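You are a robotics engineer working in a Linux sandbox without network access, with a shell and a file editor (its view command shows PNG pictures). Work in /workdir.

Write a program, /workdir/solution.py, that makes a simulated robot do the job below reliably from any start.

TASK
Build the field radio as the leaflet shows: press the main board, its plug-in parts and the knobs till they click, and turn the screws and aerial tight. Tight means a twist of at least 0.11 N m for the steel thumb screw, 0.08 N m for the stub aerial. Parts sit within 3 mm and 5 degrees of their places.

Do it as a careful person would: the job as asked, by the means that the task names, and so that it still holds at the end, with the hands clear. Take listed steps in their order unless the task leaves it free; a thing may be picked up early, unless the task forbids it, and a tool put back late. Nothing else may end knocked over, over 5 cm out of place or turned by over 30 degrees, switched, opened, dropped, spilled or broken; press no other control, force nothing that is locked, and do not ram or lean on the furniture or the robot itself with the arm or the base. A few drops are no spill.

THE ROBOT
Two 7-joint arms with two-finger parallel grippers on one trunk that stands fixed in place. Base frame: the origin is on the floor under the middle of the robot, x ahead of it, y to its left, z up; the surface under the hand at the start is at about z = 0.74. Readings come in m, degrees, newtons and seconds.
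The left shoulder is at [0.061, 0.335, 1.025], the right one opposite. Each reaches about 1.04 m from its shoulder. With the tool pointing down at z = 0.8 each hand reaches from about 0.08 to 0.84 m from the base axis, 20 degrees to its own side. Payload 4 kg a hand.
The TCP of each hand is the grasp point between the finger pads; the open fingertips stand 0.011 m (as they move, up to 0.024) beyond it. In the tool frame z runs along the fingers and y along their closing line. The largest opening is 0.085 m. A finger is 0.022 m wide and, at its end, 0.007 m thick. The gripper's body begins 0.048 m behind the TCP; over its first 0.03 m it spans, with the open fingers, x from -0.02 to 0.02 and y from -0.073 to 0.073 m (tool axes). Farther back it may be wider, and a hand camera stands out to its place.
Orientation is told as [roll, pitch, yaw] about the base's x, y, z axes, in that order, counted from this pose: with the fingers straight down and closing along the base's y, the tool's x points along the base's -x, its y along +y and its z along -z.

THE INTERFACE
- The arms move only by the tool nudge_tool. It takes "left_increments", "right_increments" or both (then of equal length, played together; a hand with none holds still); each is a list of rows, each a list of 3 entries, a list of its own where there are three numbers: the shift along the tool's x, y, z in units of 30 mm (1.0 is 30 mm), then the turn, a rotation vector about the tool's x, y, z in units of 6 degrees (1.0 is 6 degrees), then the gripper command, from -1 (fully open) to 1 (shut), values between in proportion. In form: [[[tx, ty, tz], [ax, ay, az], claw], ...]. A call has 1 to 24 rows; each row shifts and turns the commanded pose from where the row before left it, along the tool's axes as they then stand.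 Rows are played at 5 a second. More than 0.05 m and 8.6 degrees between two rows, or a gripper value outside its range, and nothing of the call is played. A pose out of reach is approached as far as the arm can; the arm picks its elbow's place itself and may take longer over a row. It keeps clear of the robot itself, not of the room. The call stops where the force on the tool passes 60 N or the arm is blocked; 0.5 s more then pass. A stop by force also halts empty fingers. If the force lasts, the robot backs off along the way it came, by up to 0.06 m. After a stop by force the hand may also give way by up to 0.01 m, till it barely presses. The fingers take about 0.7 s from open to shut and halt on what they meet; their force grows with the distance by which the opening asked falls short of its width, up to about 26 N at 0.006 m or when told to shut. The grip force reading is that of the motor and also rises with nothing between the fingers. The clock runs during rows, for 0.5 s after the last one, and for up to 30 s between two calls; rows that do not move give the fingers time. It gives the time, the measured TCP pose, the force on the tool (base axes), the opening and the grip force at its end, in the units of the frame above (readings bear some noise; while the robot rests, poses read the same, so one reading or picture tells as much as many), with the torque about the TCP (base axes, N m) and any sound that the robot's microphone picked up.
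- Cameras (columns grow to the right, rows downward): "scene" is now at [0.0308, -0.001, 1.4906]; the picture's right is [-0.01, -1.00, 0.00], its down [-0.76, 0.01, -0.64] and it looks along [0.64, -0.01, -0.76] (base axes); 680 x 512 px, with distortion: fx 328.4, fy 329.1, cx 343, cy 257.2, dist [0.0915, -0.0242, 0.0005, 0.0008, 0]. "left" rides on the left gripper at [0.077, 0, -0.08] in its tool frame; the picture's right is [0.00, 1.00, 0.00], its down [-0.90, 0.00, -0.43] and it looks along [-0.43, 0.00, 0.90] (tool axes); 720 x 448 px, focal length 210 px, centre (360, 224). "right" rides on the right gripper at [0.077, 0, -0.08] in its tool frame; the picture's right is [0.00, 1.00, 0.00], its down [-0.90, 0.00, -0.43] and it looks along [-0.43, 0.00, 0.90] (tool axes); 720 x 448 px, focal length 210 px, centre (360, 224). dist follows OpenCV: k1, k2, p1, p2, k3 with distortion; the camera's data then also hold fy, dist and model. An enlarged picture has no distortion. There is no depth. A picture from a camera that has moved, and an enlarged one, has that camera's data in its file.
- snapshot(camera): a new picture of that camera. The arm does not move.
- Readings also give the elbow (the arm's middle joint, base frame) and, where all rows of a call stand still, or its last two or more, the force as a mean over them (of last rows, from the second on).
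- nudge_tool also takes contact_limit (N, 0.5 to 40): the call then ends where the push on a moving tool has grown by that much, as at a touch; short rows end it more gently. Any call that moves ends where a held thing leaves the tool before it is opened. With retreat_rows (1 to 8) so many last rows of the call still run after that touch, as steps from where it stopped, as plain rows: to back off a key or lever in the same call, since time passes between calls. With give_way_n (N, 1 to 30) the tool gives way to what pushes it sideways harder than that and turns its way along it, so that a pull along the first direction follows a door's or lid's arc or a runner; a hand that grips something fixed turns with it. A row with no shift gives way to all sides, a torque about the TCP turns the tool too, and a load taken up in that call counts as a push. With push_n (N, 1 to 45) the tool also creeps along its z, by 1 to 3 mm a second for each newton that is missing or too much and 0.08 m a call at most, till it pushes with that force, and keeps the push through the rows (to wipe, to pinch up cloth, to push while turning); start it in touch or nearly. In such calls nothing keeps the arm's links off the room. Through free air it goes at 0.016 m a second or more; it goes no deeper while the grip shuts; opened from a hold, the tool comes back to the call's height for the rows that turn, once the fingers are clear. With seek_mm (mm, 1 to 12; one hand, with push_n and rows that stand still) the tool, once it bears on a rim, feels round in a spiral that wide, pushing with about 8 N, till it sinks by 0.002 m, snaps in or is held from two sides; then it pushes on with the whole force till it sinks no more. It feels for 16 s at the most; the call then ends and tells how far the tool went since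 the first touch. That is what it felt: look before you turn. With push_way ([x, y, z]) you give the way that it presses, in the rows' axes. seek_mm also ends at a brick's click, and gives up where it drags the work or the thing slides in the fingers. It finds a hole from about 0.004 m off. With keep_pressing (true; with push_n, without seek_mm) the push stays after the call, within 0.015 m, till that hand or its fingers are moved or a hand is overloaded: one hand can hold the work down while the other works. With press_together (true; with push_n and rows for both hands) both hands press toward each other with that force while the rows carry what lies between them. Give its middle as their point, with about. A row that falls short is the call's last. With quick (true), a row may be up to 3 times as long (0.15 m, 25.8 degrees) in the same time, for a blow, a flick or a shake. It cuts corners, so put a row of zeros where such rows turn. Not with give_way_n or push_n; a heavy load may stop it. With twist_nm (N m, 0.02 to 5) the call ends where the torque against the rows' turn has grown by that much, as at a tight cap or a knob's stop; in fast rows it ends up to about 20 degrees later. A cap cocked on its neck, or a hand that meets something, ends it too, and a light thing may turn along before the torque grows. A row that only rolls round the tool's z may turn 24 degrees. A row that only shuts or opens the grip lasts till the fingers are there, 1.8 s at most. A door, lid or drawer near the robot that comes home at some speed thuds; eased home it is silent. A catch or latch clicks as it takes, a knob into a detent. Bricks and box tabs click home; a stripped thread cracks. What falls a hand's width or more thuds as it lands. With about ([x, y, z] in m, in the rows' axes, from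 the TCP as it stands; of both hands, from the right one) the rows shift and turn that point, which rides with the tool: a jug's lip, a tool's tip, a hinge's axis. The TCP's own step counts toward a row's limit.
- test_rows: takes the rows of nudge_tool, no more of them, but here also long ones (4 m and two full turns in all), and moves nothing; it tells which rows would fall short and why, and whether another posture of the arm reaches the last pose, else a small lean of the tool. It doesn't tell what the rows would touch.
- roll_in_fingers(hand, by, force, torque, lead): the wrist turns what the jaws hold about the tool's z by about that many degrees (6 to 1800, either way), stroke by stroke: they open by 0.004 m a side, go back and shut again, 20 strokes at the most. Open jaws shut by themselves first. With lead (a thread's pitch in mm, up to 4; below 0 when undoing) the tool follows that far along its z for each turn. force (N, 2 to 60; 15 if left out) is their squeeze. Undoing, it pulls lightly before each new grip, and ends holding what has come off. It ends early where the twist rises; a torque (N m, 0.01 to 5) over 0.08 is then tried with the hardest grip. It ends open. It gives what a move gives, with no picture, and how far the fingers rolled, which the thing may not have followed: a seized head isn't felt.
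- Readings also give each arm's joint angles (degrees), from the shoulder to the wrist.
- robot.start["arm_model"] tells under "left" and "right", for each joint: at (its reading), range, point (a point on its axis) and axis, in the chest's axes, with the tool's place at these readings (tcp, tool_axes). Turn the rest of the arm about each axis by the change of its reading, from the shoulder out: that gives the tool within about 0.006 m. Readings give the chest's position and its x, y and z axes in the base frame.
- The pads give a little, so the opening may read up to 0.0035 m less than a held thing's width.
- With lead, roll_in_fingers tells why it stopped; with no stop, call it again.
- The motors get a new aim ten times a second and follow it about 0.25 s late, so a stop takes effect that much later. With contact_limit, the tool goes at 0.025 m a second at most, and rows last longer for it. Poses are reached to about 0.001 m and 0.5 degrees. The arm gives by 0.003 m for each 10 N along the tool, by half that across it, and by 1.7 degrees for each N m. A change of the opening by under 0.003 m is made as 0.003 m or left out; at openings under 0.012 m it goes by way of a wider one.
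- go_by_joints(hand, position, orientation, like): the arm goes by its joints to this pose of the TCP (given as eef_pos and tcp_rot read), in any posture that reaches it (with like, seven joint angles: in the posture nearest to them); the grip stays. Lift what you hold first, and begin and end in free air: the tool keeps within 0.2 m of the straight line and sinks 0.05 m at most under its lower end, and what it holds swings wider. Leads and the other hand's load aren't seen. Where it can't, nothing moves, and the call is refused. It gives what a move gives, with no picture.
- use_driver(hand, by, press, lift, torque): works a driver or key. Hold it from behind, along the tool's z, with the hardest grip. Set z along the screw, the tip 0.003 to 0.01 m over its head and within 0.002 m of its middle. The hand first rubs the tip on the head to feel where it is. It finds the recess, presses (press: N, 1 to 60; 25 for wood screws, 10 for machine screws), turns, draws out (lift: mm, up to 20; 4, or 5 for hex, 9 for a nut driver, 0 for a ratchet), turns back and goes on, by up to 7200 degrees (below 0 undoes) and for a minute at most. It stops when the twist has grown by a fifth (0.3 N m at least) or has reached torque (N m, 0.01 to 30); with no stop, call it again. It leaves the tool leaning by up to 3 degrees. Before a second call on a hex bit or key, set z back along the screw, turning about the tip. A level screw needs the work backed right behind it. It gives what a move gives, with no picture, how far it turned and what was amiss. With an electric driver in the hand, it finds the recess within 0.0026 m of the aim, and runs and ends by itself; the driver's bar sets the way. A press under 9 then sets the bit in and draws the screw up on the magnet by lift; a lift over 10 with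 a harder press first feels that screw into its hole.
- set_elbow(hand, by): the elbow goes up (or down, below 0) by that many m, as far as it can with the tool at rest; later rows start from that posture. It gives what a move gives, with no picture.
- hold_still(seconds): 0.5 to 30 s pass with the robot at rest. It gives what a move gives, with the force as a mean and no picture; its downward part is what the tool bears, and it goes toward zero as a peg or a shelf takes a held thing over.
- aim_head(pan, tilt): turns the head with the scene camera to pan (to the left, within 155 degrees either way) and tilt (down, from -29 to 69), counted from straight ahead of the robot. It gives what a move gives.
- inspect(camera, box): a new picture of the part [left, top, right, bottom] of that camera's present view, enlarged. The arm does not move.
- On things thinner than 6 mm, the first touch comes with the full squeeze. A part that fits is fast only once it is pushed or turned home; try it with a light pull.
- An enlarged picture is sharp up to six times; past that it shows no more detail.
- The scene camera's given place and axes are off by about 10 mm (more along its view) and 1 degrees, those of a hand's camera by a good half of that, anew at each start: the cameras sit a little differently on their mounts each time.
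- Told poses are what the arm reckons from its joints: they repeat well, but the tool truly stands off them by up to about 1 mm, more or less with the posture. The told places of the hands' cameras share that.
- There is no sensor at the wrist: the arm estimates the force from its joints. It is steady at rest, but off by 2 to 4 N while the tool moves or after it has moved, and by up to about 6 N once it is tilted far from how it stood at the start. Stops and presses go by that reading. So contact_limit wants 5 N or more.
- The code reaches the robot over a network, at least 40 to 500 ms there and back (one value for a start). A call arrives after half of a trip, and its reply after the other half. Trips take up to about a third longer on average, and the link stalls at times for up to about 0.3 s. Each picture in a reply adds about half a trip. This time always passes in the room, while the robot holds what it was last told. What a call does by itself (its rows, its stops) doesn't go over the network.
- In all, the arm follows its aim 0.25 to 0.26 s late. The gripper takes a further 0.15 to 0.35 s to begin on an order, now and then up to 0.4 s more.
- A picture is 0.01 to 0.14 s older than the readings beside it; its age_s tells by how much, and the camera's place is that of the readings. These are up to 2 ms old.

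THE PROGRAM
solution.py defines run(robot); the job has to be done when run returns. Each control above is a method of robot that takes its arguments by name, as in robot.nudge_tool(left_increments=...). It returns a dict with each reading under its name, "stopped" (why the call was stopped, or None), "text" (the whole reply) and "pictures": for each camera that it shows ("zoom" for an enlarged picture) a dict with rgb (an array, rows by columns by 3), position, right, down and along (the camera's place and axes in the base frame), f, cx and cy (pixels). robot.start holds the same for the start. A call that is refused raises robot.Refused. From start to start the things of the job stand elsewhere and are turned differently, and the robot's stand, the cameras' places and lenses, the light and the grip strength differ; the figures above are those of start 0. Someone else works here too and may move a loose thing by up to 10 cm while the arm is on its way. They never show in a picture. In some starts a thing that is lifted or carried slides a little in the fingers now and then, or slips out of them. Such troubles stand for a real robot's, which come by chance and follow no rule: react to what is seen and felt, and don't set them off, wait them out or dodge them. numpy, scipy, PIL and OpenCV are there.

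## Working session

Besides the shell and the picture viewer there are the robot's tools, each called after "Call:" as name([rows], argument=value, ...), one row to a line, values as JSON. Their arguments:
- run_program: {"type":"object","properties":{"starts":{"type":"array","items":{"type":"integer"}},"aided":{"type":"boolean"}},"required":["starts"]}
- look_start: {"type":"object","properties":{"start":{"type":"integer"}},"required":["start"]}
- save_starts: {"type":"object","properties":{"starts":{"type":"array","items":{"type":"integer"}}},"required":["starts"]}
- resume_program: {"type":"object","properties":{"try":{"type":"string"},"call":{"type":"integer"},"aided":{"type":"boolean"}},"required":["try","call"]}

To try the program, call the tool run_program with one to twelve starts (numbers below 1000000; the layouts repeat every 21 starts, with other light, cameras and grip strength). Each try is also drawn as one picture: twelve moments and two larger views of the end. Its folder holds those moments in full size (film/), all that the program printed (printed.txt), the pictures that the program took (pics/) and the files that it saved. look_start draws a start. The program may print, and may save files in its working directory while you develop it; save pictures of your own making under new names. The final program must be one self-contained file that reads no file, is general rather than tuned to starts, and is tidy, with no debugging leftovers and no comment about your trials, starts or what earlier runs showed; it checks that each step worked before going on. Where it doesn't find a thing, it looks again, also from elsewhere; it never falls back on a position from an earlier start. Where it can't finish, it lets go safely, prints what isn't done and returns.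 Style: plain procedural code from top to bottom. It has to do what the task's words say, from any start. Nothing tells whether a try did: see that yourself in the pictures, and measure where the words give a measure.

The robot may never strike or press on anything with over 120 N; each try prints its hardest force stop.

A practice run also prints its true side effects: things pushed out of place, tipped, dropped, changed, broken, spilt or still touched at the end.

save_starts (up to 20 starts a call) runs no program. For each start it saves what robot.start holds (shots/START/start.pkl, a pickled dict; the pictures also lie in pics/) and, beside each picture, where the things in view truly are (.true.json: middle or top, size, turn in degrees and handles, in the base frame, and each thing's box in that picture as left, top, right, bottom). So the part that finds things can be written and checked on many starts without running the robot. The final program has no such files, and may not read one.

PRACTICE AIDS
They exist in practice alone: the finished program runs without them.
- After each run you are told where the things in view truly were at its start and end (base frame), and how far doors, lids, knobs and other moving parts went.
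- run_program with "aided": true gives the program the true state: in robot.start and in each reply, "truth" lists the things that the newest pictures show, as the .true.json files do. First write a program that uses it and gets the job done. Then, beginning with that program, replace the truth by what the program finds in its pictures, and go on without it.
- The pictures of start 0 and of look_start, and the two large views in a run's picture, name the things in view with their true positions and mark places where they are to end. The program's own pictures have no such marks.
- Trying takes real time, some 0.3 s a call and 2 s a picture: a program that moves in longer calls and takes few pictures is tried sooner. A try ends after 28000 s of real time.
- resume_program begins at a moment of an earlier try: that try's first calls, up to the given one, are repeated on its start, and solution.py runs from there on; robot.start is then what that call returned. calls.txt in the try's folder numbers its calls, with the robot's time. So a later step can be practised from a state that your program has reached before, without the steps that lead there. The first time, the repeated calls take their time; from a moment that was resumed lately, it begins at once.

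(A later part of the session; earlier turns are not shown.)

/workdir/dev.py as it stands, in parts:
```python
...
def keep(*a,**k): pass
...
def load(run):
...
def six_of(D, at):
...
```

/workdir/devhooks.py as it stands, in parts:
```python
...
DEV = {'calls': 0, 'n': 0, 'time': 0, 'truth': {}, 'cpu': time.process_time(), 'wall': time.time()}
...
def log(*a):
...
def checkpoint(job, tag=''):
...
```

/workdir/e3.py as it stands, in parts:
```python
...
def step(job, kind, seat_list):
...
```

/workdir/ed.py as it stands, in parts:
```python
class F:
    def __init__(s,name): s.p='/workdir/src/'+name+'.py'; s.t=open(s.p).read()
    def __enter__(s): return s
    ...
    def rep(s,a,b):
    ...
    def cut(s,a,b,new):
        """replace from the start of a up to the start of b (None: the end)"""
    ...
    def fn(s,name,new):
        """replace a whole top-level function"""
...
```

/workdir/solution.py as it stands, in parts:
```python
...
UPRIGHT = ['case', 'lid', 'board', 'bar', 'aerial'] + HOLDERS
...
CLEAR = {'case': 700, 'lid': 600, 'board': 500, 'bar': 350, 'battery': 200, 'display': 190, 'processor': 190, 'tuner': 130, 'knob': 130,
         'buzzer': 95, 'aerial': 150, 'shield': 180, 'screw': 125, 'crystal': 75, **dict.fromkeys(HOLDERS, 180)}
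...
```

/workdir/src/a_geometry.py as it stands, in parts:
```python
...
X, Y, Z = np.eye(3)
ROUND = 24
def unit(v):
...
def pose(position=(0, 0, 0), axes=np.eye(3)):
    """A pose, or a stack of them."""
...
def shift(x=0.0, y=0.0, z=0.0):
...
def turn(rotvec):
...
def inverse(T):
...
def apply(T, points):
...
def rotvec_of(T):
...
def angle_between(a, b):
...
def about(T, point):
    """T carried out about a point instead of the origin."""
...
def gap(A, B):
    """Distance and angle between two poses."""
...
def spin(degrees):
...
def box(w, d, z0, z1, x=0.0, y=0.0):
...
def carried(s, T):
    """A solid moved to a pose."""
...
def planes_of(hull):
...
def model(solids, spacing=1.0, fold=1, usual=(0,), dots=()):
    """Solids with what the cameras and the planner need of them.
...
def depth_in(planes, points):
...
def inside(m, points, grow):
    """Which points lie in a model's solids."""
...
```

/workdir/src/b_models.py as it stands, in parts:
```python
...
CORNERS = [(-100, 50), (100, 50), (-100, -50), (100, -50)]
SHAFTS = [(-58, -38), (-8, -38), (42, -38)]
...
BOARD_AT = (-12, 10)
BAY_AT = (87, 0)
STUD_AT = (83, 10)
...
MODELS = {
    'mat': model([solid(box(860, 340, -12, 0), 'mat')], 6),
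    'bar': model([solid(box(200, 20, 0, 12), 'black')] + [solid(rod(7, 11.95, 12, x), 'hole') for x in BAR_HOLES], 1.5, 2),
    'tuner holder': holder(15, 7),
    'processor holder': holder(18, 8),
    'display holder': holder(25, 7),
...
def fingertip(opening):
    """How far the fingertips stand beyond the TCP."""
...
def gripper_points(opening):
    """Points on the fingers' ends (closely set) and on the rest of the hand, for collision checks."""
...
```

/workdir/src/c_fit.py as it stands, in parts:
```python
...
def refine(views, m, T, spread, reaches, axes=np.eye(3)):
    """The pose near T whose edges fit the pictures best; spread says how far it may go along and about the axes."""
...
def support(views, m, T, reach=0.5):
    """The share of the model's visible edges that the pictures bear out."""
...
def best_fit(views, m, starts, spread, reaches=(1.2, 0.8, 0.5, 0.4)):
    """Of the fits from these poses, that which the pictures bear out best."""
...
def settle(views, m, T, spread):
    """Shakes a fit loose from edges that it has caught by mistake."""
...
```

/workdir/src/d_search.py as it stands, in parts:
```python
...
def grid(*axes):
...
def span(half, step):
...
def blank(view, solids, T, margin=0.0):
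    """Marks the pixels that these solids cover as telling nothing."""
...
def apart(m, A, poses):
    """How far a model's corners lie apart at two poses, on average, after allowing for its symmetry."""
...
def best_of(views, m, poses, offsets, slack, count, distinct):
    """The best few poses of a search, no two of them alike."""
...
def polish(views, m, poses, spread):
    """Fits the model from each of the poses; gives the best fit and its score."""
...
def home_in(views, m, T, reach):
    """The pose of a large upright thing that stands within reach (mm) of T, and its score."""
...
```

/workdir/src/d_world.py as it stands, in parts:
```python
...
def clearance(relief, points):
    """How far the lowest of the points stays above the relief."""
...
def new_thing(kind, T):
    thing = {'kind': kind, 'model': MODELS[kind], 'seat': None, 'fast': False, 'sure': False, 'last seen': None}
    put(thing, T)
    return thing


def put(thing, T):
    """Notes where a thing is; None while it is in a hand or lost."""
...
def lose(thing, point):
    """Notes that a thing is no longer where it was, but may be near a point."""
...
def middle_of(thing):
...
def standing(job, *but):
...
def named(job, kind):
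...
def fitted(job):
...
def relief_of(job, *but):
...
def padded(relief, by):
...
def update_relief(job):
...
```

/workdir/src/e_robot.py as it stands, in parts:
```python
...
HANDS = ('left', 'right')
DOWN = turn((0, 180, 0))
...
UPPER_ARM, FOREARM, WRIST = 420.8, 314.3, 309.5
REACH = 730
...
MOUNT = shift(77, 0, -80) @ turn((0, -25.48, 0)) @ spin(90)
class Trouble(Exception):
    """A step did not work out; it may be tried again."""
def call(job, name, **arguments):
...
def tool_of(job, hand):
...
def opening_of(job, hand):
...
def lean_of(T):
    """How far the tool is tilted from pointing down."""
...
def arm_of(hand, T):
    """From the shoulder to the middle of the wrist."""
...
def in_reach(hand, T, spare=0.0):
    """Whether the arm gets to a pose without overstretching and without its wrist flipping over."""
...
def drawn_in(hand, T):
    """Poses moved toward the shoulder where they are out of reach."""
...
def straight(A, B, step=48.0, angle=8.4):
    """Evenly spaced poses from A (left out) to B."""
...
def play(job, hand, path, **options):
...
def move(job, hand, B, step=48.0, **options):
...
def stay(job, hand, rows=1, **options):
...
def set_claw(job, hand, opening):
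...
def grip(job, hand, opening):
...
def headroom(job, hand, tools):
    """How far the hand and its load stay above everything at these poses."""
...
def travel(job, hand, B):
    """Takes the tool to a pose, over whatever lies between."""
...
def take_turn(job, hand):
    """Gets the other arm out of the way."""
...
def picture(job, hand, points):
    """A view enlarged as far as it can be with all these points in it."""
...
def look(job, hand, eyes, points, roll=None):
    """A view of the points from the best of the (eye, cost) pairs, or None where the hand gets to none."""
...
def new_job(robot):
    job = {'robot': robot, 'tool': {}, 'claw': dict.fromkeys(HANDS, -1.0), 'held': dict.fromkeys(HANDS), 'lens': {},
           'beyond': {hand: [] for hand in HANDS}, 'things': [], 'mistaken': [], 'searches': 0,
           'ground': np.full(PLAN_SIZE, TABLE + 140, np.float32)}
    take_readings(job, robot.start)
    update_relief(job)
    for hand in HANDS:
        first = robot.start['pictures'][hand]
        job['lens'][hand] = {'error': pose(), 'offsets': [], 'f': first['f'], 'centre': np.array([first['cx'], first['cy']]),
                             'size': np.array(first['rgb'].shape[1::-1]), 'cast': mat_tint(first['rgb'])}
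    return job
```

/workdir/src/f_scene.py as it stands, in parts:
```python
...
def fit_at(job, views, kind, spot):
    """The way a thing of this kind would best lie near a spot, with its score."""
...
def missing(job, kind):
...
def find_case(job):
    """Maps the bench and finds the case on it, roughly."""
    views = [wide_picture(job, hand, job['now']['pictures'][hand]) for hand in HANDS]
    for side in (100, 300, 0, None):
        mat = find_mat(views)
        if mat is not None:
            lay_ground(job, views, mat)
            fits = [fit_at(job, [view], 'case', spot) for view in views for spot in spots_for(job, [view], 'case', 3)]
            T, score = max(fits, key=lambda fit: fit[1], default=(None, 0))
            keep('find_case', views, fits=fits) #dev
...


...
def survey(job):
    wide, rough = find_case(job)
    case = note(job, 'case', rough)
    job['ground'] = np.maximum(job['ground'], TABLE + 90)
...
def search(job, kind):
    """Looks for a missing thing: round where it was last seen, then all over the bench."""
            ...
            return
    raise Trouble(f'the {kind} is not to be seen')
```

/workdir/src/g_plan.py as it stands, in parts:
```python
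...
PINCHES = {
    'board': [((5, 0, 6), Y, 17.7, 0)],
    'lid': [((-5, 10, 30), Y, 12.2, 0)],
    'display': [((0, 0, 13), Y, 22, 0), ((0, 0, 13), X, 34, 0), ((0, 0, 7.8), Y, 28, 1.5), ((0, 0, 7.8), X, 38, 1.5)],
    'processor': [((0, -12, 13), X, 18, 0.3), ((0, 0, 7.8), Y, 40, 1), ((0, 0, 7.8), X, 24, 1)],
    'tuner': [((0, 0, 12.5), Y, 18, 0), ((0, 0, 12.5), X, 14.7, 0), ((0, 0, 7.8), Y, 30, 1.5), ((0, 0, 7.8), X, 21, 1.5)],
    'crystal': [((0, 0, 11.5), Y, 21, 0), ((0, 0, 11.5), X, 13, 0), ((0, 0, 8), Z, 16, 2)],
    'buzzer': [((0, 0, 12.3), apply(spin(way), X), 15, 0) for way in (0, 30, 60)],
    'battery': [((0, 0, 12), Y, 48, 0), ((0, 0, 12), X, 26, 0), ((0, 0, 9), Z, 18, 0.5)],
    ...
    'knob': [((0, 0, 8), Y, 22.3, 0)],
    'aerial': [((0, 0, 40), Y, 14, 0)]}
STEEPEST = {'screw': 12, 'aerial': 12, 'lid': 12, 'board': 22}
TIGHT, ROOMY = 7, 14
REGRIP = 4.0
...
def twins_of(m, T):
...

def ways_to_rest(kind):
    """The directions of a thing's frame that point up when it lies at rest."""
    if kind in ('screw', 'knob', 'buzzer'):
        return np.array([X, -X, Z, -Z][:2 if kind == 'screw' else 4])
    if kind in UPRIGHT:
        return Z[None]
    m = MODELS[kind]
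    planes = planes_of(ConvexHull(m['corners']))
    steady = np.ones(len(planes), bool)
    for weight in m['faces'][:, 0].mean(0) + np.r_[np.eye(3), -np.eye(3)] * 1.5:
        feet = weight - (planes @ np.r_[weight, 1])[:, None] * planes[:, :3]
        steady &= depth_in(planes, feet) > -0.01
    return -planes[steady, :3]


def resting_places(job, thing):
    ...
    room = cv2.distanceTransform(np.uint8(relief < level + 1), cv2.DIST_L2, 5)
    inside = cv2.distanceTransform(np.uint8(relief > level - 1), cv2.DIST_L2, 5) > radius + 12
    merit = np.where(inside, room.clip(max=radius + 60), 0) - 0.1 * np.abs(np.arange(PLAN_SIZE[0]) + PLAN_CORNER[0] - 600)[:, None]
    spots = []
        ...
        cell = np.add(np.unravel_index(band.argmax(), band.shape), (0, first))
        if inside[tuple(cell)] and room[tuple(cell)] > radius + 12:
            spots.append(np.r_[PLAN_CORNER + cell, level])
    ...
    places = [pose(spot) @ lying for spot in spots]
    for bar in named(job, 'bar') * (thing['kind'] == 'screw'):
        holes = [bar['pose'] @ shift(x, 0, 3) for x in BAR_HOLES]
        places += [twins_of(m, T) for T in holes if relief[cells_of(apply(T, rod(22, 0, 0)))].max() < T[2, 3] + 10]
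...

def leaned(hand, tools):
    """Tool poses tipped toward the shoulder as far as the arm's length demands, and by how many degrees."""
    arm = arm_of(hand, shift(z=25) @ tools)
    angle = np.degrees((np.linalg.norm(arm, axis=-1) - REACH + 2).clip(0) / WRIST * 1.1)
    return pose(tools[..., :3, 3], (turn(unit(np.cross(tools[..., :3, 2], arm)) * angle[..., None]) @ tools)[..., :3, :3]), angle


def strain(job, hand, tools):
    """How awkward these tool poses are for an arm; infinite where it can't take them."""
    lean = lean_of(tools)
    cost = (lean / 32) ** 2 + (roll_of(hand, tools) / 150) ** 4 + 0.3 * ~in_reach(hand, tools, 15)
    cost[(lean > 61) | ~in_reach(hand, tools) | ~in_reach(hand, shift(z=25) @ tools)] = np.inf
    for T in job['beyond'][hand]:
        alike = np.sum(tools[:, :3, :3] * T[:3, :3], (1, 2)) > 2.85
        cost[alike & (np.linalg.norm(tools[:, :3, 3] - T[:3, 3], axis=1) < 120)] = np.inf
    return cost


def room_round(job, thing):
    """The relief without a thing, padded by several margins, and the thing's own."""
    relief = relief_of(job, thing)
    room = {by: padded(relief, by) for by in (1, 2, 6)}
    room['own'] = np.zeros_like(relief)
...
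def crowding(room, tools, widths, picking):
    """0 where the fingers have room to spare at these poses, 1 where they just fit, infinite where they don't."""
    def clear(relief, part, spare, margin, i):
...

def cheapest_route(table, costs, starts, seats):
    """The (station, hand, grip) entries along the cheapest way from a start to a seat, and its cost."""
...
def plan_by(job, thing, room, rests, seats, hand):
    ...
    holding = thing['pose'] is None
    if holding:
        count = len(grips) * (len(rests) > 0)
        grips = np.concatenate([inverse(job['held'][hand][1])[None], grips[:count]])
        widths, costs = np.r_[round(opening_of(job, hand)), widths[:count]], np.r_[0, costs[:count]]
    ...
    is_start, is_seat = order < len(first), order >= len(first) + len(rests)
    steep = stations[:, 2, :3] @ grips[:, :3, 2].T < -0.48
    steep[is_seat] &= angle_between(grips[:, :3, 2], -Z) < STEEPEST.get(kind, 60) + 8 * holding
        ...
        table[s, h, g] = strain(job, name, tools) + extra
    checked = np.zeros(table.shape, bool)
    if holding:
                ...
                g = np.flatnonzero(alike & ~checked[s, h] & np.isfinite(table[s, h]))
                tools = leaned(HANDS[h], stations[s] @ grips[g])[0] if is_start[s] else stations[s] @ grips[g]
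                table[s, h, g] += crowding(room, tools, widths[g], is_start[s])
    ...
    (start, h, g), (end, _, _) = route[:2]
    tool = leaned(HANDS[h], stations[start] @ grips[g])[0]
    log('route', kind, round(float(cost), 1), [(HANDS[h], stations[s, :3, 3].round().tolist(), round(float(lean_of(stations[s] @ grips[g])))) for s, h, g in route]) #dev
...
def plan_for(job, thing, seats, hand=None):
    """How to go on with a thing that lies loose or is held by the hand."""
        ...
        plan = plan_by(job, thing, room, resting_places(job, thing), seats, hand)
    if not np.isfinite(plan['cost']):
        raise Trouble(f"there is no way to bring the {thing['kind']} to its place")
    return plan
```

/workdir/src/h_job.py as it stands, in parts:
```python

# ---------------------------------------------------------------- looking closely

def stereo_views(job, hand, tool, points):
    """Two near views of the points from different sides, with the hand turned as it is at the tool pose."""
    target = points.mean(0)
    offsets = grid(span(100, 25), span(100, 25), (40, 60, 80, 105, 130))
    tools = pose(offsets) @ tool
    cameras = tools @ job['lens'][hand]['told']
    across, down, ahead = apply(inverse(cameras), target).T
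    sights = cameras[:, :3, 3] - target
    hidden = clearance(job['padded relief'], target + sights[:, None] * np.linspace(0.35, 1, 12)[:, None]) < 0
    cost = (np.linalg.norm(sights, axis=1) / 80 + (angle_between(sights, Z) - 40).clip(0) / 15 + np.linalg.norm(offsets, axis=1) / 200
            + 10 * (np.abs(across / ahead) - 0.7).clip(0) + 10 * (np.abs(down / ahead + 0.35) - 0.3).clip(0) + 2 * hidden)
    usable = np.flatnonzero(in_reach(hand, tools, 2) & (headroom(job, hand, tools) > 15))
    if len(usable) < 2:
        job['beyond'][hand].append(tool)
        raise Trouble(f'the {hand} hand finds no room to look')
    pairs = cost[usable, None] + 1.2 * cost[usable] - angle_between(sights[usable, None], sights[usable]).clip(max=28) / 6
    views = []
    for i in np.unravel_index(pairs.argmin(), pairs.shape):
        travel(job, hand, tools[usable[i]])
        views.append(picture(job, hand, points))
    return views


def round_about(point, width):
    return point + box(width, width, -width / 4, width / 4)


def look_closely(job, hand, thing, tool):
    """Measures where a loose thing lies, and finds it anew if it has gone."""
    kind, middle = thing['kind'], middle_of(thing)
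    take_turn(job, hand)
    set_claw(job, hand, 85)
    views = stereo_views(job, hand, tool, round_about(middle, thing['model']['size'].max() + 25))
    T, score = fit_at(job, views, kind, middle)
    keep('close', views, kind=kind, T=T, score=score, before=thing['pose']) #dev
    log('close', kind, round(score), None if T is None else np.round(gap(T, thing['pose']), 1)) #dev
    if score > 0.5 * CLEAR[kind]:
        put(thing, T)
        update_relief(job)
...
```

```bash
cd /workdir && cp -r src src_bak3 && cat > /tmp/e.py <<'EOF'
import sys; sys.path.insert(0,'/workdir')
from ed import F
with F('g_plan') as f:
    f.rep("""'buzzer': [((0, 0, 12.3), apply(spin(way), X), 15, 0) for way in (0, 30, 60)],""","""'buzzer': [((0, 0, 12.3), apply(spin(way), Y), 15, 0) for way in (0, 30, 60)],""")
    f.rep("""    'aerial': [((0, 0, 40), Y, 14, 0)]}
STEEPEST = {'screw': 12, 'aerial': 12, 'lid': 12, 'board': 22}
""","""    'aerial': [((0, 0, 37), Y, 14, 0)]}
STEEPEST = {'screw': 12, 'aerial': 12, 'lid': 12, 'board': 22, 'buzzer': 25}
TORQUES = {'screw': 0.16, 'aerial': 0.12}
""")
    f.fn('ways_to_rest','''
def ways_to_rest(kind):
    """The directions of a thing's frame that point up when it lies at rest."""
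    if kind in UPRIGHT:
        return Z[None]
    if kind in ('screw', 'aerial', 'knob', 'buzzer'):
        return np.array([X, -X, Z, -Z][:{'screw': 2, 'aerial': 3}.get(kind, 4)])
    m = MODELS[kind]
    planes = planes_of(ConvexHull(m['corners']))
    steady = np.ones(len(planes), bool)
    for weight in m['faces'][:, 0].mean(0) + np.r_[np.eye(3), -np.eye(3)] * 1.5:
        feet = weight - (planes @ np.r_[weight, 1])[:, None] * planes[:, :3]
        steady &= depth_in(planes, feet) > -0.01
    return -planes[steady | (kind == 'crystal') & (np.abs(planes[:, :2]).max(1) > 0.999), :3]
''')
    f.rep("""    inside = cv2.distanceTransform(np.uint8(relief > level - 1), cv2.DIST_L2, 5) > radius + 12
    merit = np.where(inside, room.clip(max=radius + 60), 0)""","""    bare = cv2.distanceTransform(np.uint8((relief > level - 1) & job['bare mat']), cv2.DIST_L2, 5) > radius + 10
    merit = np.where(bare, room.clip(max=radius + 60), 0)""")
    f.rep("if inside[tuple(cell)] and","if bare[tuple(cell)] and")
    f.rep("""    for bar in named(job, 'bar') * (thing['kind'] == 'screw'):
""","""    for bar in [other for other in standing(job) if other['kind'] == 'bar' and thing['kind'] == 'screw']:
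""")
    f.fn('leaned','''
def leaned(hand, tools):
    """Tool poses tipped about their fingertips toward the shoulder, as far as the arm's length demands."""
    for _ in range(3):
        arm = arm_of(hand, shift(z=25) @ tools)
        angle = np.degrees((np.linalg.norm(arm, axis=-1) - REACH + 2).clip(0) / WRIST)
        tools = about(turn(unit(np.cross(tools[..., :3, 2], arm)) * angle[..., None]), apply(tools, 20 * Z)) @ tools
    return tools


def askew(kind, grips, leeway):
    """How ill these grips serve to press or turn a thing home."""
    tilt = angle_between(grips[:, :3, 2], -Z)
    cost = np.where(tilt < STEEPEST.get(kind, 60) + leeway, (tilt / 32) ** 2, np.inf)
    if kind in TORQUES:
        x, _, z = apply(inverse(grips), PINCHES[kind][0][0]).T
        cost += 0.4 * tilt + 0.5 * x ** 2 + 0.2 * np.abs(z - 19)
    return cost
''')
    f.rep("for by in (1, 2, 6)}","for by in range(4)}")
    f.cut('''    """0 where the fingers have room to spare''','def cheapest_route','''    """0 where the fingers have room to spare at these poses, more the less they have, infinite where they don't fit."""
    def clear(i, *checks):
        for relief, part, spare, margin in checks:
            i = i.copy()
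            for width in np.unique(widths[i]):
                j = i & (widths == width)
                i[j] = clearance(room[relief], apply(tools[j], gripper_points(width + spare)[part])) > margin
        return i

    fits = clear(np.ones(len(tools), bool), (0, 0, 0, 0.3), (0, 0, TIGHT, 0.3), (1, 1, TIGHT, 0))
    safe = clear(fits, (1, 0, 0, 0.8), (1, 0, TIGHT, 0.8), (3, 1, TIGHT, 1.5))
    roomy = clear(safe, (2, 0, ROOMY, 1.3), (3, 1, ROOMY, 3), *[('own', 0, ROOMY, 0.5)] * int(picking))
    fits = roomy | clear(fits & ~roomy, *[('own', 0, TIGHT, 0.5)] * int(picking))
    return np.select([roomy, safe & fits, fits], [0, 1, 5], np.inf)


''')
    f.cut("    steep = stations[:, 2, :3]","    checked = np.zeros","""    seating = askew(kind, grips, 8 * (holding & (np.arange(len(grips)) == 0)))
    table = np.full((len(stations), 2, len(grips)), np.inf, np.float32)
    s, g = np.nonzero((stations[:, 2, :3] @ grips[:, :3, 2].T < -0.48) & (~is_seat[:, None] | np.isfinite(seating)))
    picks = is_start[s]
    for h, name in enumerate(HANDS):
        tools, extra = stations[s] @ grips[g], np.where(is_seat[s], seating[g], 0)
        tipped = leaned(name, tools[picks])
        angle = angle_between(tipped[:, :3, 2], tools[picks, :3, 2])
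        tools[picks], extra[picks] = tipped, np.where(angle < 20, 0.4 * angle, np.inf)
        if hand:
            extra[picks] += gap(tipped, tool_of(job, name))[1].clip(max=90) / 90 if name == hand else 2
        table[s, h, g] = strain(job, name, tools) + extra
""")
    f.rep("""    if holding:
        table[:, :, 0]""","""    if holding:
        table[is_seat, :, 0] *= 0.5
        table[:, :, 0]""")
    f.rep("leaned(HANDS[h], stations[s] @ grips[g])[0] if","leaned(HANDS[h], stations[s] @ grips[g]) if")
    f.rep("tool = leaned(HANDS[h], stations[start] @ grips[g])[0]","tool = leaned(HANDS[h], stations[start] @ grips[g])")
open('/workdir/src/h_job.py','w').write('''

# ---------------------------------------------------------------- looking closely

# The turns about their own axes that change these parts but little from above.
LOOKALIKES = {'buzzer': np.arange(0, 360, 3), 'display': np.array([0, 180]), 'tuner': np.array([0, 180])}


def round_about(point, width):
    return point + box(width, width, -width / 4, width / 4)


def blocked(job, target, sights, *but):
    """Which of these lines of sight from a target are blocked."""
    return clearance(padded(relief_of(job, *but), 5), target + sights[:, None] * np.linspace(0.1, 1, 40)[:, None]) < 0


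def stereo_views(job, hand, tool, thing):
    """Two near views of a thing from different sides, with the hand turned as it is at the tool pose."""
    target = middle_of(thing)
    offsets = grid(span(100, 25), span(100, 25), (40, 60, 80, 105, 130))
    tools = pose(offsets) @ tool
    across, down, ahead = apply(inverse(tools @ MOUNT), target).T
    sights = apply(tools, MOUNT[:3, 3]) - target
    cost = (np.linalg.norm(sights, axis=1) / 80 + (angle_between(sights, Z) - 40).clip(0) / 15 + np.linalg.norm(offsets, axis=1) / 200
            + 10 * (np.abs(across / ahead) - 0.7).clip(0) + 10 * (np.abs(down / ahead + 0.35) - 0.3).clip(0)
            + 2 * blocked(job, target, sights, thing))
    usable = np.flatnonzero(in_reach(hand, tools, 2) & (headroom(job, hand, tools) > 15))
    if len(usable) < 2:
        job['beyond'][hand].append(tool)
        raise Trouble(f'the {hand} hand finds no room to look')
    pairs = cost[usable, None] + 1.2 * cost[usable] - angle_between(sights[usable, None], sights[usable]).clip(max=28) / 6
    views = []
    for i in np.unravel_index(pairs.argmin(), pairs.shape):
        travel(job, hand, tools[usable[i]])
        views.append(picture(job, hand, round_about(target, thing['model']['size'].max() + 25)))
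    return views


def stands_up(T):
    return T[2, 2] > 0.94


def look_closely(job, hand, thing, tool):
    """Measures where a loose thing lies."""
    kind, m, middle, before = thing['kind'], thing['model'], middle_of(thing), thing['pose']
    take_turn(job, hand)
    set_claw(job, hand, 85)
    views = stereo_views(job, hand, tool, thing)
    T, score = polish(views, m, [before], (3, 3, 3, 6, 6, 6))
    T, score = max((T, 1.05 * score), fit_at(job, views, kind, middle), key=lambda fit: fit[1])
    T = refine(views, m, T, (1, 1, 1, 3, 3, 3), (0.6, 0.4))
    keep('close', views, kind=kind, T=T, score=score, before=before) #dev
    log('close', kind, round(score), round(support(views, m, T), 2), 'moved', (apply(T, m['middle']) - middle).round(1), 'tilt', angle_between(T[:3, 2], Z).round(), versus(kind, T)) #dev
    if score < 0.5 * CLEAR[kind] and support(views, m, T) < 0.6:
        job['mistaken'].append((kind, middle))
        lose(thing, middle)
        raise Trouble(f'the {kind} is not where it was')
    thing['sure'] &= np.linalg.norm(apply(T, m['middle']) - middle) < 6
    if thing['sure']:
        T = min(T @ spin(LOOKALIKES[kind]), key=lambda twin: gap(twin, before)[1])
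    elif (kind == 'buzzer' or m['fold'] == ROUND) and abs(T[2, 2]) < 0.94:
        T = T @ spin(np.degrees(np.arctan2(T[2, 1], T[2, 0])))
    put(thing, T)
    update_relief(job)


def look_at_plug(job, hand, thing):
    """Finds from a low view of its plug which way round a standing part is turned."""
    kind, m, T = thing['kind'], thing['model'], thing['pose']
    ways = np.arange(0, 360, 30) if kind == 'buzzer' else np.array([-20, 0, 20, 160, 180, 200])
    sights = apply(T @ spin(ways), (1, 0, 0.5)) - T[:3, 3]
    sights = np.vstack([sights * distance for distance in (150, 190, 240)])
    cost = np.linalg.norm(sights, axis=1) / 60 + 9 * blocked(job, T[:3, 3], sights, thing)
    view = look(job, hand, zip(T[:3, 3] + sights, cost), round_about(middle_of(thing), 30))
    thing['sure'] = True
    if view:
        T = refine([view], m, T, (1, 1, 0.5, 1, 1, 1), (1.2, 0.8, 0.5))
        view['screens'] = [(model(m['solids'][1:]), T)]
        plug, turns = model(m['solids'][:1], 0.4), LOOKALIKES[kind]
        merit = np.array([support([view], plug, T @ spin(way), 0.35) for way in turns])
        merit = np.round(merit, 6) + 0.5 * (np.roll(merit, 1) + np.roll(merit, -1)) * (len(turns) > 2)
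        keep('plug', [view], kind=kind, T=T) #dev
        put(thing, thing['pose'] @ spin(turns[merit.argmax()]))
        log('plug', kind, merit[:30].round(2), 'turned by', turns[merit.argmax()], versus(kind, thing['pose'])) #dev


def measure_held(job, hand):
    """Finds how the thing sits between the fingers."""
    thing, held = job['held'][hand]
    m = thing['model']
    view = picture(job, hand, round_about(apply(tool_of(job, hand) @ held, m['middle']), m['size'].max() + 8))
    view['pose'] = inverse(view['tool']) @ view['pose']
    poses = about(turn(np.outer(span(24, 3), Y)), (fingertip(view['opening']) - 4) * Z) @ held
    rough = best_of([view], m, poses, grid(span(3, 1), [0], span(7, 1)), 0.6, 4, 1)
    reaches = (2, 1.4, 1, 0.7, 0.5) if m['size'].max() > 100 else (1.2, 0.8, 0.5, 0.4)
    fits = np.array([refine([view], m, T, (0.6, 0.4, 1.2, 1.5, 4, 1.5), reaches) for T in [held, *rough]])
    merit = np.array([support([view], m, T, 0.4) for T in fits]) - 0.12 * (np.arange(len(fits)) > 0)
    keep('held', [view], kind=thing['kind'], T=fits[merit.argmax()], before=held, fits=fits) #dev
    log('held', thing['kind'], merit.round(2), six_of(fits[merit.argmax()] @ inverse(held), apply(held, m['middle'])), versus(thing['kind'], view['tool'] @ fits[merit.argmax()])) #dev
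    job['held'][hand] = thing, fits[merit.argmax()]


def followed(job, views, m, T):
    """Where a thing stands now that stood on the mat at T; None if the views don't show it."""
    for view in views:
        if view['load']:
            blank(view, view['load'][0]['model']['solids'], view['tool'] @ view['load'][1], 4)
    spread = (1.5, 1.5, 1, 0.3, 0.3, 0.7)
    T = shift(*T[:2, 3], job['mat'][2, 3]) @ spin(rotvec_of(T)[2])
    fit = settle(views, m, best_fit(views, m, [T, refine(views, m, T, spread, (3, 2, 1.5))], spread), spread)
    if support(views, m, fit) < 0.5:
        fit = best_fit(views, m, [fit, home_in(views, m, T, 14)[0]], spread)
    keep('followed', views, kind='bar' if m is MODELS['bar'] else 'radio', T=fit, before=T, parts=[(t['kind'], t['seat']) for t in fitted(job)]) #dev
    log('bar' if m is MODELS['bar'] else 'radio', round(support(views, m, fit), 2), six_of(fit @ inverse(T), T[:3, 3]), 'at', fit[:3, 3].round(1)) #dev
    return fit if support(views, m, fit) > 0.25 else None


def measure_base(job, base, views):
    """Finds anew where the bar stands, or the case with all that is fitted to it."""
    if base['kind'] == 'bar':
        T = followed(job, views, base['model'], base['pose'])
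        if T is None:
            lose(base, middle_of(base))
            raise Trouble('the bar is not where it was')
        put(base, T)
    elif (T := followed(job, views, job['radio'], base['pose'])) is not None:
        for thing in fitted(job):
            put(thing, T @ thing['seat'])
    update_relief(job)


# ---------------------------------------------------------------- taking and putting down

def above_by(job, hand, tool):
    return tool_of(job, hand)[2, 3] - tool[2, 3]


def sink(job, hand, tool, limit):
    """Moves over a pose and then straight down to it, ready to stop at a touch; tells how far it fell short."""
    over = shift(z=above_by(job, hand, tool) - 2) @ tool
    play(job, hand, np.concatenate([straight(tool_of(job, hand), over), straight(over, tool, 4)]), contact_limit=limit)
    return above_by(job, hand, tool)


def lower(job, hand, tool, limit):
    height = np.clip(-headroom(job, hand, tool), 20, 60)
    travel(job, hand, shift(z=height) @ tool)
    return sink(job, hand, tool, limit)


def rise(job, hand, height=40):
    play(job, hand, drawn_in(hand, straight(tool_of(job, hand), shift(z=height) @ tool_of(job, hand), 12)))


def press(job, hand, force, **options):
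    """Pushes down, and tells whether something clicked; a hard push is aimed a little inward, since the arm gives outward."""
    tool = tool_of(job, hand)
    way = unit(-Z - 0.15 * (force > 12) * unit(arm_of(hand, tool) * (1, 1, 0)))
    reply = stay(job, hand, 8, push_n=force, push_way=(way @ tool[:3, :3]).tolist(), **options)
    return bool(re.search('heard:.*(snap|click)', reply['text']))


def pick_up(job, thing, seats):
    """Takes hold of a thing with a grip that serves to bring it nearer to a seat."""
    kind, plan = thing['kind'], plan_for(job, thing, seats)
    for _ in range(4):
        hand = plan['hand']
        look_closely(job, hand, thing, plan['tool'])
        if kind in LOOKALIKES and stands_up(thing['pose']) and not thing['sure']:
            look_at_plug(job, hand, thing)
            plan = plan_for(job, thing, seats)
            continue
        plan = plan_for(job, thing, seats, hand)
        if plan['hand'] == hand and gap(plan['tool'], tool_of(job, hand))[1] < 40:
            break
    hand, opening = plan['hand'], plan['width'] + plan['spare']
    take_turn(job, hand)
    set_claw(job, hand, opening)
    short = lower(job, hand, plan['tool'], 10)
    if short < 2:
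        grip(job, hand, 0)
    log('pick', kind, hand, 'short', round(short, 1), 'width', plan['width'], round(opening_of(job, hand), 1), 'lean', lean_of(plan['tool']).round(), 'spare', plan['spare'], 'off', six_of(inverse(plan['tool']) @ tool_of(job, hand), np.zeros(3))) #dev
    if short >= 2 or abs(opening_of(job, hand) - plan['width']) > 3:
        grip(job, hand, opening)
        rise(job, hand)
        if thing['misses']:
            job['beyond'][hand].append(plan['tool'])
        thing['misses'] += 1
        raise Trouble(f'the fingers missed the {kind}')
    thing['taken at'] = tool_of(job, hand)
    job['held'][hand] = thing, inverse(plan['grip'] @ inverse(plan['tool']) @ thing['taken at'] @ shift(y=apply(inverse(thing['taken at']), plan['tool'][:3, 3])[1]))
    put(thing, None)
    update_relief(job)
    rise(job, hand, 35)
    measure_held(job, hand)


def let_go(job, hand):
    thing, held = job['held'][hand]
    put(thing, tool_of(job, hand) @ held)
    job['held'][hand] = None
    update_relief(job)
    grip(job, hand, opening_of(job, hand) + TIGHT)
    rise(job, hand)


def line_up(job, hand, base, seat):
    """Holds the thing just above a seat, which is given in the frame of its base; gives the tool's pose when it is home."""
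    thing, views = job['held'][hand][0], []
    m = thing['model']
    lift = 5 - clearance(padded(relief_of(job), 2), apply(base['pose'] @ seat, m['edges'][:, 0]))
    for height in (lift + 35, lift):
        travel(job, hand, shift(z=height) @ base['pose'] @ seat @ inverse(job['held'][hand][1]))
        measure_held(job, hand)
        if thing['kind'] != 'lid':
            views.append(picture(job, hand, round_about(apply(base['pose'], seat[:3, 3]), max(100, m['size'].max() + 60))))
            measure_base(job, base, views)
    return base['pose'] @ seat @ inverse(job['held'][hand][1])


def feed_in(job, hand, home, rim):
    """Lowers the held thing into an opening whose rim would stop it that far from home; tells whether it found the way in."""
    short = sink(job, hand, shift(z=-1) @ home, 6) - 1
    log('FEED', job['held'][hand][0]['kind'], 'short', round(short, 1), 'rim', rim, 'lean', lean_of(home).round(), 'off', (tool_of(job, hand) - home)[:2, 3].round(1)) #dev
    if rim - 1.5 < short < rim + 3:
        clicked = press(job, hand, 10, seek_mm=3)
        log('SOUGHT', 'short', round(above_by(job, hand, home), 1), 'off', (tool_of(job, hand) - home)[:2, 3].round(1)) #dev
        return clicked or above_by(job, hand, home) < max(short - 1.5, rim - 0.7)
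    return short < rim


def set_down(job, hand, place):
    """Puts the held thing on the mat, or a screw into the bar."""
    thing = job['held'][hand][0]
    if thing['kind'] == 'screw' and stands_up(place):
        bar = named(job, 'bar')[0]
        if not feed_in(job, hand, line_up(job, hand, bar, inverse(bar['pose']) @ place), 9):
            rise(job, hand)
            raise Trouble('the screw did not go into the bar')
        sink(job, hand, shift(z=-1) @ place @ inverse(job['held'][hand][1]), 6) if False else None #dev
    else:
        travel(job, hand, shift(z=25) @ place @ inverse(job['held'][hand][1]))
        measure_held(job, hand)
        short = sink(job, hand, shift(z=-2) @ place @ inverse(job['held'][hand][1]), 5)
        log('set down, short', round(short - 2, 1)) #dev
    let_go(job, hand)


def put_back(job, hand):
    """Returns the held thing to where it was taken from."""
    lower(job, hand, job['held'][hand][0]['taken at'], 5)
    let_go(job, hand)


# ---------------------------------------------------------------- the leaflet's steps

# In the leaflet's order: each part's seats in the case, and how far above them the rim of its opening would stop it.
BOARD, LID = shift(*BOARD_AT, 10.3), shift(z=32)
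SEATS = {'board': [BOARD],
         'processor': [BOARD @ shift(-18, 0, 2.6)], 'tuner': [BOARD @ shift(-52, 0, 2.6)], 'display': [BOARD @ shift(56, 0, 2.6)],
         'crystal': [BOARD @ shift(5, 0, 2.6)], 'buzzer': [BOARD @ shift(25, 0, 2.6)],
         'battery': [shift(*BAY_AT, 4.2)], 'shield': [BOARD @ shift(-52, 0, 1.6)],
         'lid': [LID],
         'screw': [LID @ shift(x, y, -2) for x, y in CORNERS],
         'knob': [LID @ shift(x, y, 9.5) for x, y in SHAFTS],
         'aerial': [LID @ shift(*STUD_AT, 10)]}
RIMS = {'board': 4.5, 'battery': 6.8, 'shield': 3.9, 'lid': 4, 'screw': 8.7, 'knob': 9.5}
KEYED = ('processor', 'tuner', 'display')
SILENT = ('battery', 'lid')
PRESS_AT = {'board': (5, 0, 9.6), 'processor': (0, 3, 11), 'lid': (-5, 10, 37)}


def case_of(job):
    return named(job, 'case')[0]


def free_seats(job, kind):
    """All the poses in which a part of this kind may still be fitted."""
    taken = [thing['seat'] for thing in named(job, kind) if thing['seat'] is not None]
    seats = [seat for seat in SEATS[kind] if all(gap(seat, other)[0] > 1 for other in taken)]
    return np.concatenate([twins_of(MODELS[kind], case_of(job)['pose'] @ seat) for seat in seats])


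def on_show(job):
    """The fitted things that the lid doesn't hide."""
    closed = any(thing['kind'] == 'lid' for thing in fitted(job))
    return [thing for thing in fitted(job) if not closed or thing['kind'] in ('case', 'lid', 'screw', 'knob', 'aerial')]


def update_radio(job):
    job['radio'] = model([carried(s, thing['seat']) for thing in on_show(job) for s in thing['model']['solids']], 2)
    update_relief(job)


def seat_in(job, thing, seat):
    thing['seat'] = seat
    put(thing, case_of(job)['pose'] @ seat)
    update_radio(job)


def unseat(job, thing):
    point = middle_of(thing)
    lose(thing, point)
    update_radio(job)
    raise Trouble(f"the {thing['kind']} is not in its place")


def sits_right(job, views, thing):
    """Whether the views show a fitted thing all the way down in its seat."""
    m, screens = thing['model'], [(other['model'], other['pose']) for other in on_show(job) if other is not thing]
    views = [{**view, 'screens': screens} for view in views]
    fits = [refine(views, m, shift(z=z) @ thing['pose'], (0.6, 0.6, 1, 2, 2, 2), (1, 0.7, 0.5)) for z in (0, 2.5, 5, 7.5)]
    merit = np.array([support(views, m, T) for T in fits]) - (0, 0.05, 0.05, 0.05)
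    log('sits', thing['kind'], merit.round(2), six_of(fits[merit.argmax()] @ inverse(thing['pose']), middle_of(thing)), versus(thing['kind'], thing['pose'])) #dev
    return merit.max() > 0.3 and apart(m, thing['pose'], fits[merit.argmax()]) < 2


def confirm(job, hand, thing):
    views = [picture(job, hand, round_about(middle_of(thing), max(100, thing['model']['size'].max() + 30)))]
    measure_base(job, case_of(job), views)
    thing['fast'] = sits_right(job, views, thing)


def review(job):
    """Looks the radio over from two sides; what doesn't seem to sit right will be pressed or turned again."""
    case = case_of(job)
    middle, points = case['pose'][:3, 3], apply(case['pose'], box(230, 130, 0, 60))
    hand = 'left' if middle_of(named(job, 'lid')[0])[1] > 0 else 'right'
    views = [look(job, hand, [(middle + (-back, side * away, 210), 0) for back in (60, 120) for away in (60, 110)], points) for side in (-1, 1)]
    views = [view for view in views if view]
    if views:
        measure_base(job, case, views)
        hidden = ['case'] + ['tuner'] * bool(named(job, 'shield')[0]['fast'])
        for thing in on_show(job):
            thing['fast'] &= thing['kind'] in hidden or sits_right(job, views, thing)


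def turn_tight(job, hand, thing):
    """Rolls a screw or the aerial in the fingers till the twist is reached, and leaves it."""
    kind, (middle, _, width, _) = thing['kind'], PINCHES[thing['kind']][0]
    for _ in range(9):
        text = call(job, 'roll_in_fingers', hand=hand, by=540, torque=TORQUES[kind], lead=1.0)['text']
        tight = 'rose to the torque' in text
        log('ROLLED', kind, 'axis off', (apply(tool_of(job, hand), (fingertip(width) - 5) * Z) - apply(thing['pose'], middle)).round(1), 'lean', lean_of(tool_of(job, hand)).round(1)) #dev
        tight = tight or DEV.get('quick', lambda job, thing: False)(job, thing) #dev
        if tight or 'nothing' in text:
            break
        grip(job, hand, width + TIGHT)
        move(job, hand, pose(apply(thing['pose'], middle), tool_of(job, hand)[:3, :3]) @ shift(z=5 - fingertip(width)), contact_limit=10)
    grip(job, hand, 85 if kind == 'aerial' else width + ROOMY)
    rise(job, hand, 80 if kind == 'aerial' else 40)
    if not tight:
        unseat(job, thing)


def insert(job, hand, goal):
    """Fits the held thing into its seat."""
    thing, case = job['held'][hand][0], case_of(job)
    kind, seat = thing['kind'], inverse(case['pose']) @ goal
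    home = line_up(job, hand, case, seat)
    checkpoint(job, 'lined up ' + kind) #dev
    if not feed_in(job, hand, home, RIMS.get(kind, 7)):
        rise(job, hand)
        thing['misses'] += 1
        thing['sure'] = kind in KEYED[1:]
        if kind in KEYED[1:]:
            job['held'][hand] = thing, job['held'][hand][1] @ spin(180)
        if thing['misses'] % 2 == 0:
            job['beyond'][hand] += [home] * (thing['misses'] > 2)
            raise Trouble(f'the {kind} did not go in')
        return
    if kind in TORQUES:
        press(job, hand, 5)
        log('PRESSED', kind, 'short', round(above_by(job, hand, home), 1)) #dev
        job['held'][hand] = None
        seat_in(job, thing, seat)
        turn_tight(job, hand, thing)
        return confirm(job, hand, thing)
    for force in (12,) if kind in SILENT else (20, 28):
        clicked = press(job, hand, force)
        log('PRESSED', kind, force, clicked, 'short', round(above_by(job, hand, home), 1)) #dev
        if clicked:
            break
    home = (clicked or kind in SILENT) and above_by(job, hand, home) < 2
    let_go(job, hand)
    seat_in(job, thing, seat)
    if home:
        confirm(job, hand, thing)


def handiest(job, tools, extra):
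    """Of these tool poses, leaned at need, the one that either hand takes most easily."""
    options = [(hand, leaned(hand, tools)) for hand in HANDS]
    costs = np.array([strain(job, hand, poses) + lean_of(poses) / 4 + extra(poses) for hand, poses in options])
    h, i = np.unravel_index(costs.argmin(), costs.shape)
    if not np.isfinite(costs[h, i]):
        raise Trouble('no hand gets there')
    return HANDS[h], options[h][1][i]


def come_over(job, hand, tool, opening):
    """Brings the empty hand above a pose at the radio and looks; gives that pose as the radio now stands."""
    case = case_of(job)
    local = inverse(case['pose']) @ tool
    take_turn(job, hand)
    set_claw(job, hand, opening)
    travel(job, hand, shift(z=45) @ tool)
    measure_base(job, case, [picture(job, hand, round_about(apply(tool, 24 * Z), 110))])
    return case['pose'] @ local


def secure(job, thing):
    """Turns a fitted thing tight once more, or presses it home with the fingertips and feels how high it stands."""
    kind, upright = thing['kind'], spin(np.arange(0, 360, 15)) @ DOWN
    if kind in TORQUES:
        middle, _, width, _ = PINCHES[kind][0]
        hand, tool = handiest(job, pose(apply(thing['pose'], middle)) @ upright @ shift(z=5 - fingertip(width)), lambda poses: 0)
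        tool = come_over(job, hand, tool, 85 if kind == 'aerial' else width + ROOMY)
        if sink(job, hand, tool, 10) > 4:
            rise(job, hand)
            unseat(job, thing)
        turn_tight(job, hand, thing)
    else:
        tips, top = gripper_points(0)[0], apply(thing['pose'], PRESS_AT.get(kind, thing['model']['size'] * Z))
        relief = relief_of(job)
        hand, tool = handiest(job, pose(top) @ upright @ shift(z=-fingertip(0)), lambda poses: -clearance(padded(relief, 1), apply(poses, tips)))
        tool = come_over(job, hand, shift(z=-clearance(relief, apply(tool, tips))) @ tool, 0)
        if sink(job, hand, shift(z=-4) @ tool, 6) > 1:
            press(job, hand, 15 if kind in SILENT else 34)
        height = above_by(job, hand, tool)
        log('FELT', kind, round(height, 1), versus(kind, thing['pose'])) #dev
        rise(job, hand)
        if not -3 < height < 2:
            unseat(job, thing)
    thing['fast'] = True


def work_left(job):
    """The kinds of part, in the leaflet's order, that are not all fast yet."""
    return [kind for kind in SEATS if sum(thing['fast'] for thing in named(job, kind)) < len(SEATS[kind])]


def hand_with(job, thing):
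    return next((hand for hand in HANDS if job['held'][hand] and job['held'][hand][0] is thing), None)


def advance(job, kind):
    """Does the next bit of work on the parts of one kind."""
    things = [thing for thing in named(job, kind) if not thing['fast'] and (thing['pose'] is not None or hand_with(job, thing))]
    if kind == 'screw' and missing(job, 'bar') and not any(job['held'].values()):
        return search(job, 'bar')
    if not things:
        return search(job, kind)
    thing = min(things, key=lambda thing: (not hand_with(job, thing), thing['seat'] is None, thing['troubles'], 'taken at' not in thing))
    job['at work'], hand = thing, hand_with(job, thing)
    if thing['seat'] is not None:
        secure(job, thing)
    elif hand:
        plan = plan_for(job, thing, free_seats(job, kind), hand)
        (insert if plan['seated'] else set_down)(job, hand, plan['goal'])
    else:
        pick_up(job, thing, free_seats(job, kind))
    if thing['fast']:
        job['beyond'] = {hand: [] for hand in HANDS}
        if kind in ('shield', 'aerial') and kind not in job['reviewed']:
            job['reviewed'].append(kind)
            review(job)


def free_hands(job):
    for hand in HANDS:
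        if job['held'][hand]:
            put_back(job, hand)


def attempt(step, job, *arguments):
    """Tells whether a step went through."""
    try:
        step(job, *arguments)
    except Trouble as trouble:
        print(f'Trouble: {trouble}.')
        log('TROUBLE', trouble) #dev
        update_relief(job)
        return False
    return True


def run(robot):
    job = new_job(robot)
    if any(attempt(survey, job) for _ in range(3)):
        build(job)
    finish(job)


def build(job):
    steps = dict.fromkeys(SEATS, 0)
    while (kinds := work_left(job)) and steps[kinds[0]] < 20 + 10 * len(SEATS[kinds[0]]):
        steps[kinds[0]] += 1
        checkpoint(job, kinds[0]) #dev
        if not attempt(advance, job, kinds[0]):
            if job['at work']:
                job['at work']['troubles'] += 1
            attempt(free_hands, job)


def finish(job):
    attempt(free_hands, job)
    for hand in HANDS:
        attempt(park, job, hand)
    print(f"Not done: {', '.join(work_left(job))}." if work_left(job) else 'The radio is built.')
''')
with F('d_world') as f:
    f.rep("'sure': False, 'last seen': None}","'sure': False, 'last seen': None,\n             'misses': 0, 'troubles': 0}")
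with F('e_robot') as f:
    f.rep("'mistaken': [], 'searches': 0,\n","'mistaken': [], 'searches': 0, 'reviewed': [], 'at work': None,\n")
with F('f_scene') as f:
    f.rep("job['now']['pictures'][hand]) for","job['now'].get('pictures', {}).get(hand)) for")
    f.rep("""    wide, rough = find_case(job)
""","""    job['things'].clear()
    wide, rough = find_case(job)
""")
    f.rep("""    raise Trouble(f'the {kind} is not to be seen')""","""    job['mistaken'].clear()
    raise Trouble(f'the {kind} is not to be seen')""")
with F('g_plan') as f:
    f.rep("""    if not np.isfinite(plan['cost']):
        raise""","""    if not np.isfinite(plan['cost']):
        job['beyond'] = {name: [] for name in HANDS}
        raise""")
EOF
python /tmp/e.py && grep -n "versus\|state_of" -l src/*; python - <<'EOF'
import pickle,glob
d=pickle.load(open(sorted(glob.glob('/workdir/runs/012_start4/k/*'))[-1],'rb'))
for k,t in d['truth'].items(): print(k,t)
EOF
```

```text
src/f_scene.py
src/h_job.py
orange battery {'name': 'orange battery', 'centre': [0.709, -0.021, 0.775], 'size': [0.026, 0.048, 0.018], 'yaw': 88.0, 'tilt': 24, 'foot_top_z': [0.756, 0.794]}
radio lid {'name': 'radio lid', 'centre': [0.77, 0.35, 0.78], 'size': [0.22, 0.12, 0.037], 'yaw': -90.0, 'tilt': 0, 'foot_top_z': [0.762, 0.799]}
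green main board {'name': 'green main board', 'centre': [0.716, 0.082, 0.767], 'size': [0.16, 0.056, 0.01], 'yaw': -90.0, 'tilt': 0, 'foot_top_z': [0.762, 0.772]}
red tuner module {'name': 'red tuner module', 'centre': [0.716, 0.133, 0.773], 'size': [0.021, 0.03, 0.016], 'yaw': -90.0, 'tilt': 1, 'foot_top_z': [0.765, 0.782]}
blue processor module {'name': 'blue processor module', 'centre': [0.87, -0.279, 0.749], 'size': [0.024, 0.04, 0.017], 'yaw': 160.0, 'tilt': 23, 'foot_top_z': [0.734, 0.765]}
purple display module {'name': 'purple display module', 'centre': [0.673, -0.001, 0.771], 'size': [0.038, 0.028, 0.018], 'yaw': 149.0, 'tilt': 173, 'foot_top_z': [0.759, 0.783]}
silver crystal {'name': 'silver crystal', 'centre': [0.611, 0.097, 0.758], 'size': [0.013, 0.021, 0.016], 'yaw': 89.0, 'tilt': 90, 'foot_top_z': [0.752, 0.765]}
black buzzer {'name': 'black buzzer', 'centre': [0.604, -0.417, 0.749], 'size': [0.015, 0.015, 0.018], 'yaw': 30.0, 'tilt': 180, 'foot_top_z': [0.74, 0.758]}
tin shield {'name': 'tin shield', 'centre': [0.716, 0.133, 0.785], 'size': [0.03, 0.04, 0.021], 'yaw': 89.0, 'tilt': 1, 'foot_top_z': [0.775, 0.796]}
steel thumb screw {'name': 'steel thumb screw', 'centre': [0.845, -0.334, 0.762], 'size': [0.02, 0.02, 0.025], 'yaw': -147.0, 'tilt': 90, 'foot_top_z': [0.751, 0.773]}
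black radio knob {'name': 'black radio knob', 'centre': [0.835, -0.133, 0.761], 'size': [0.022, 0.022, 0.017], 'yaw': 97.0, 'tilt': 0, 'foot_top_z': [0.752, 0.769]}
```

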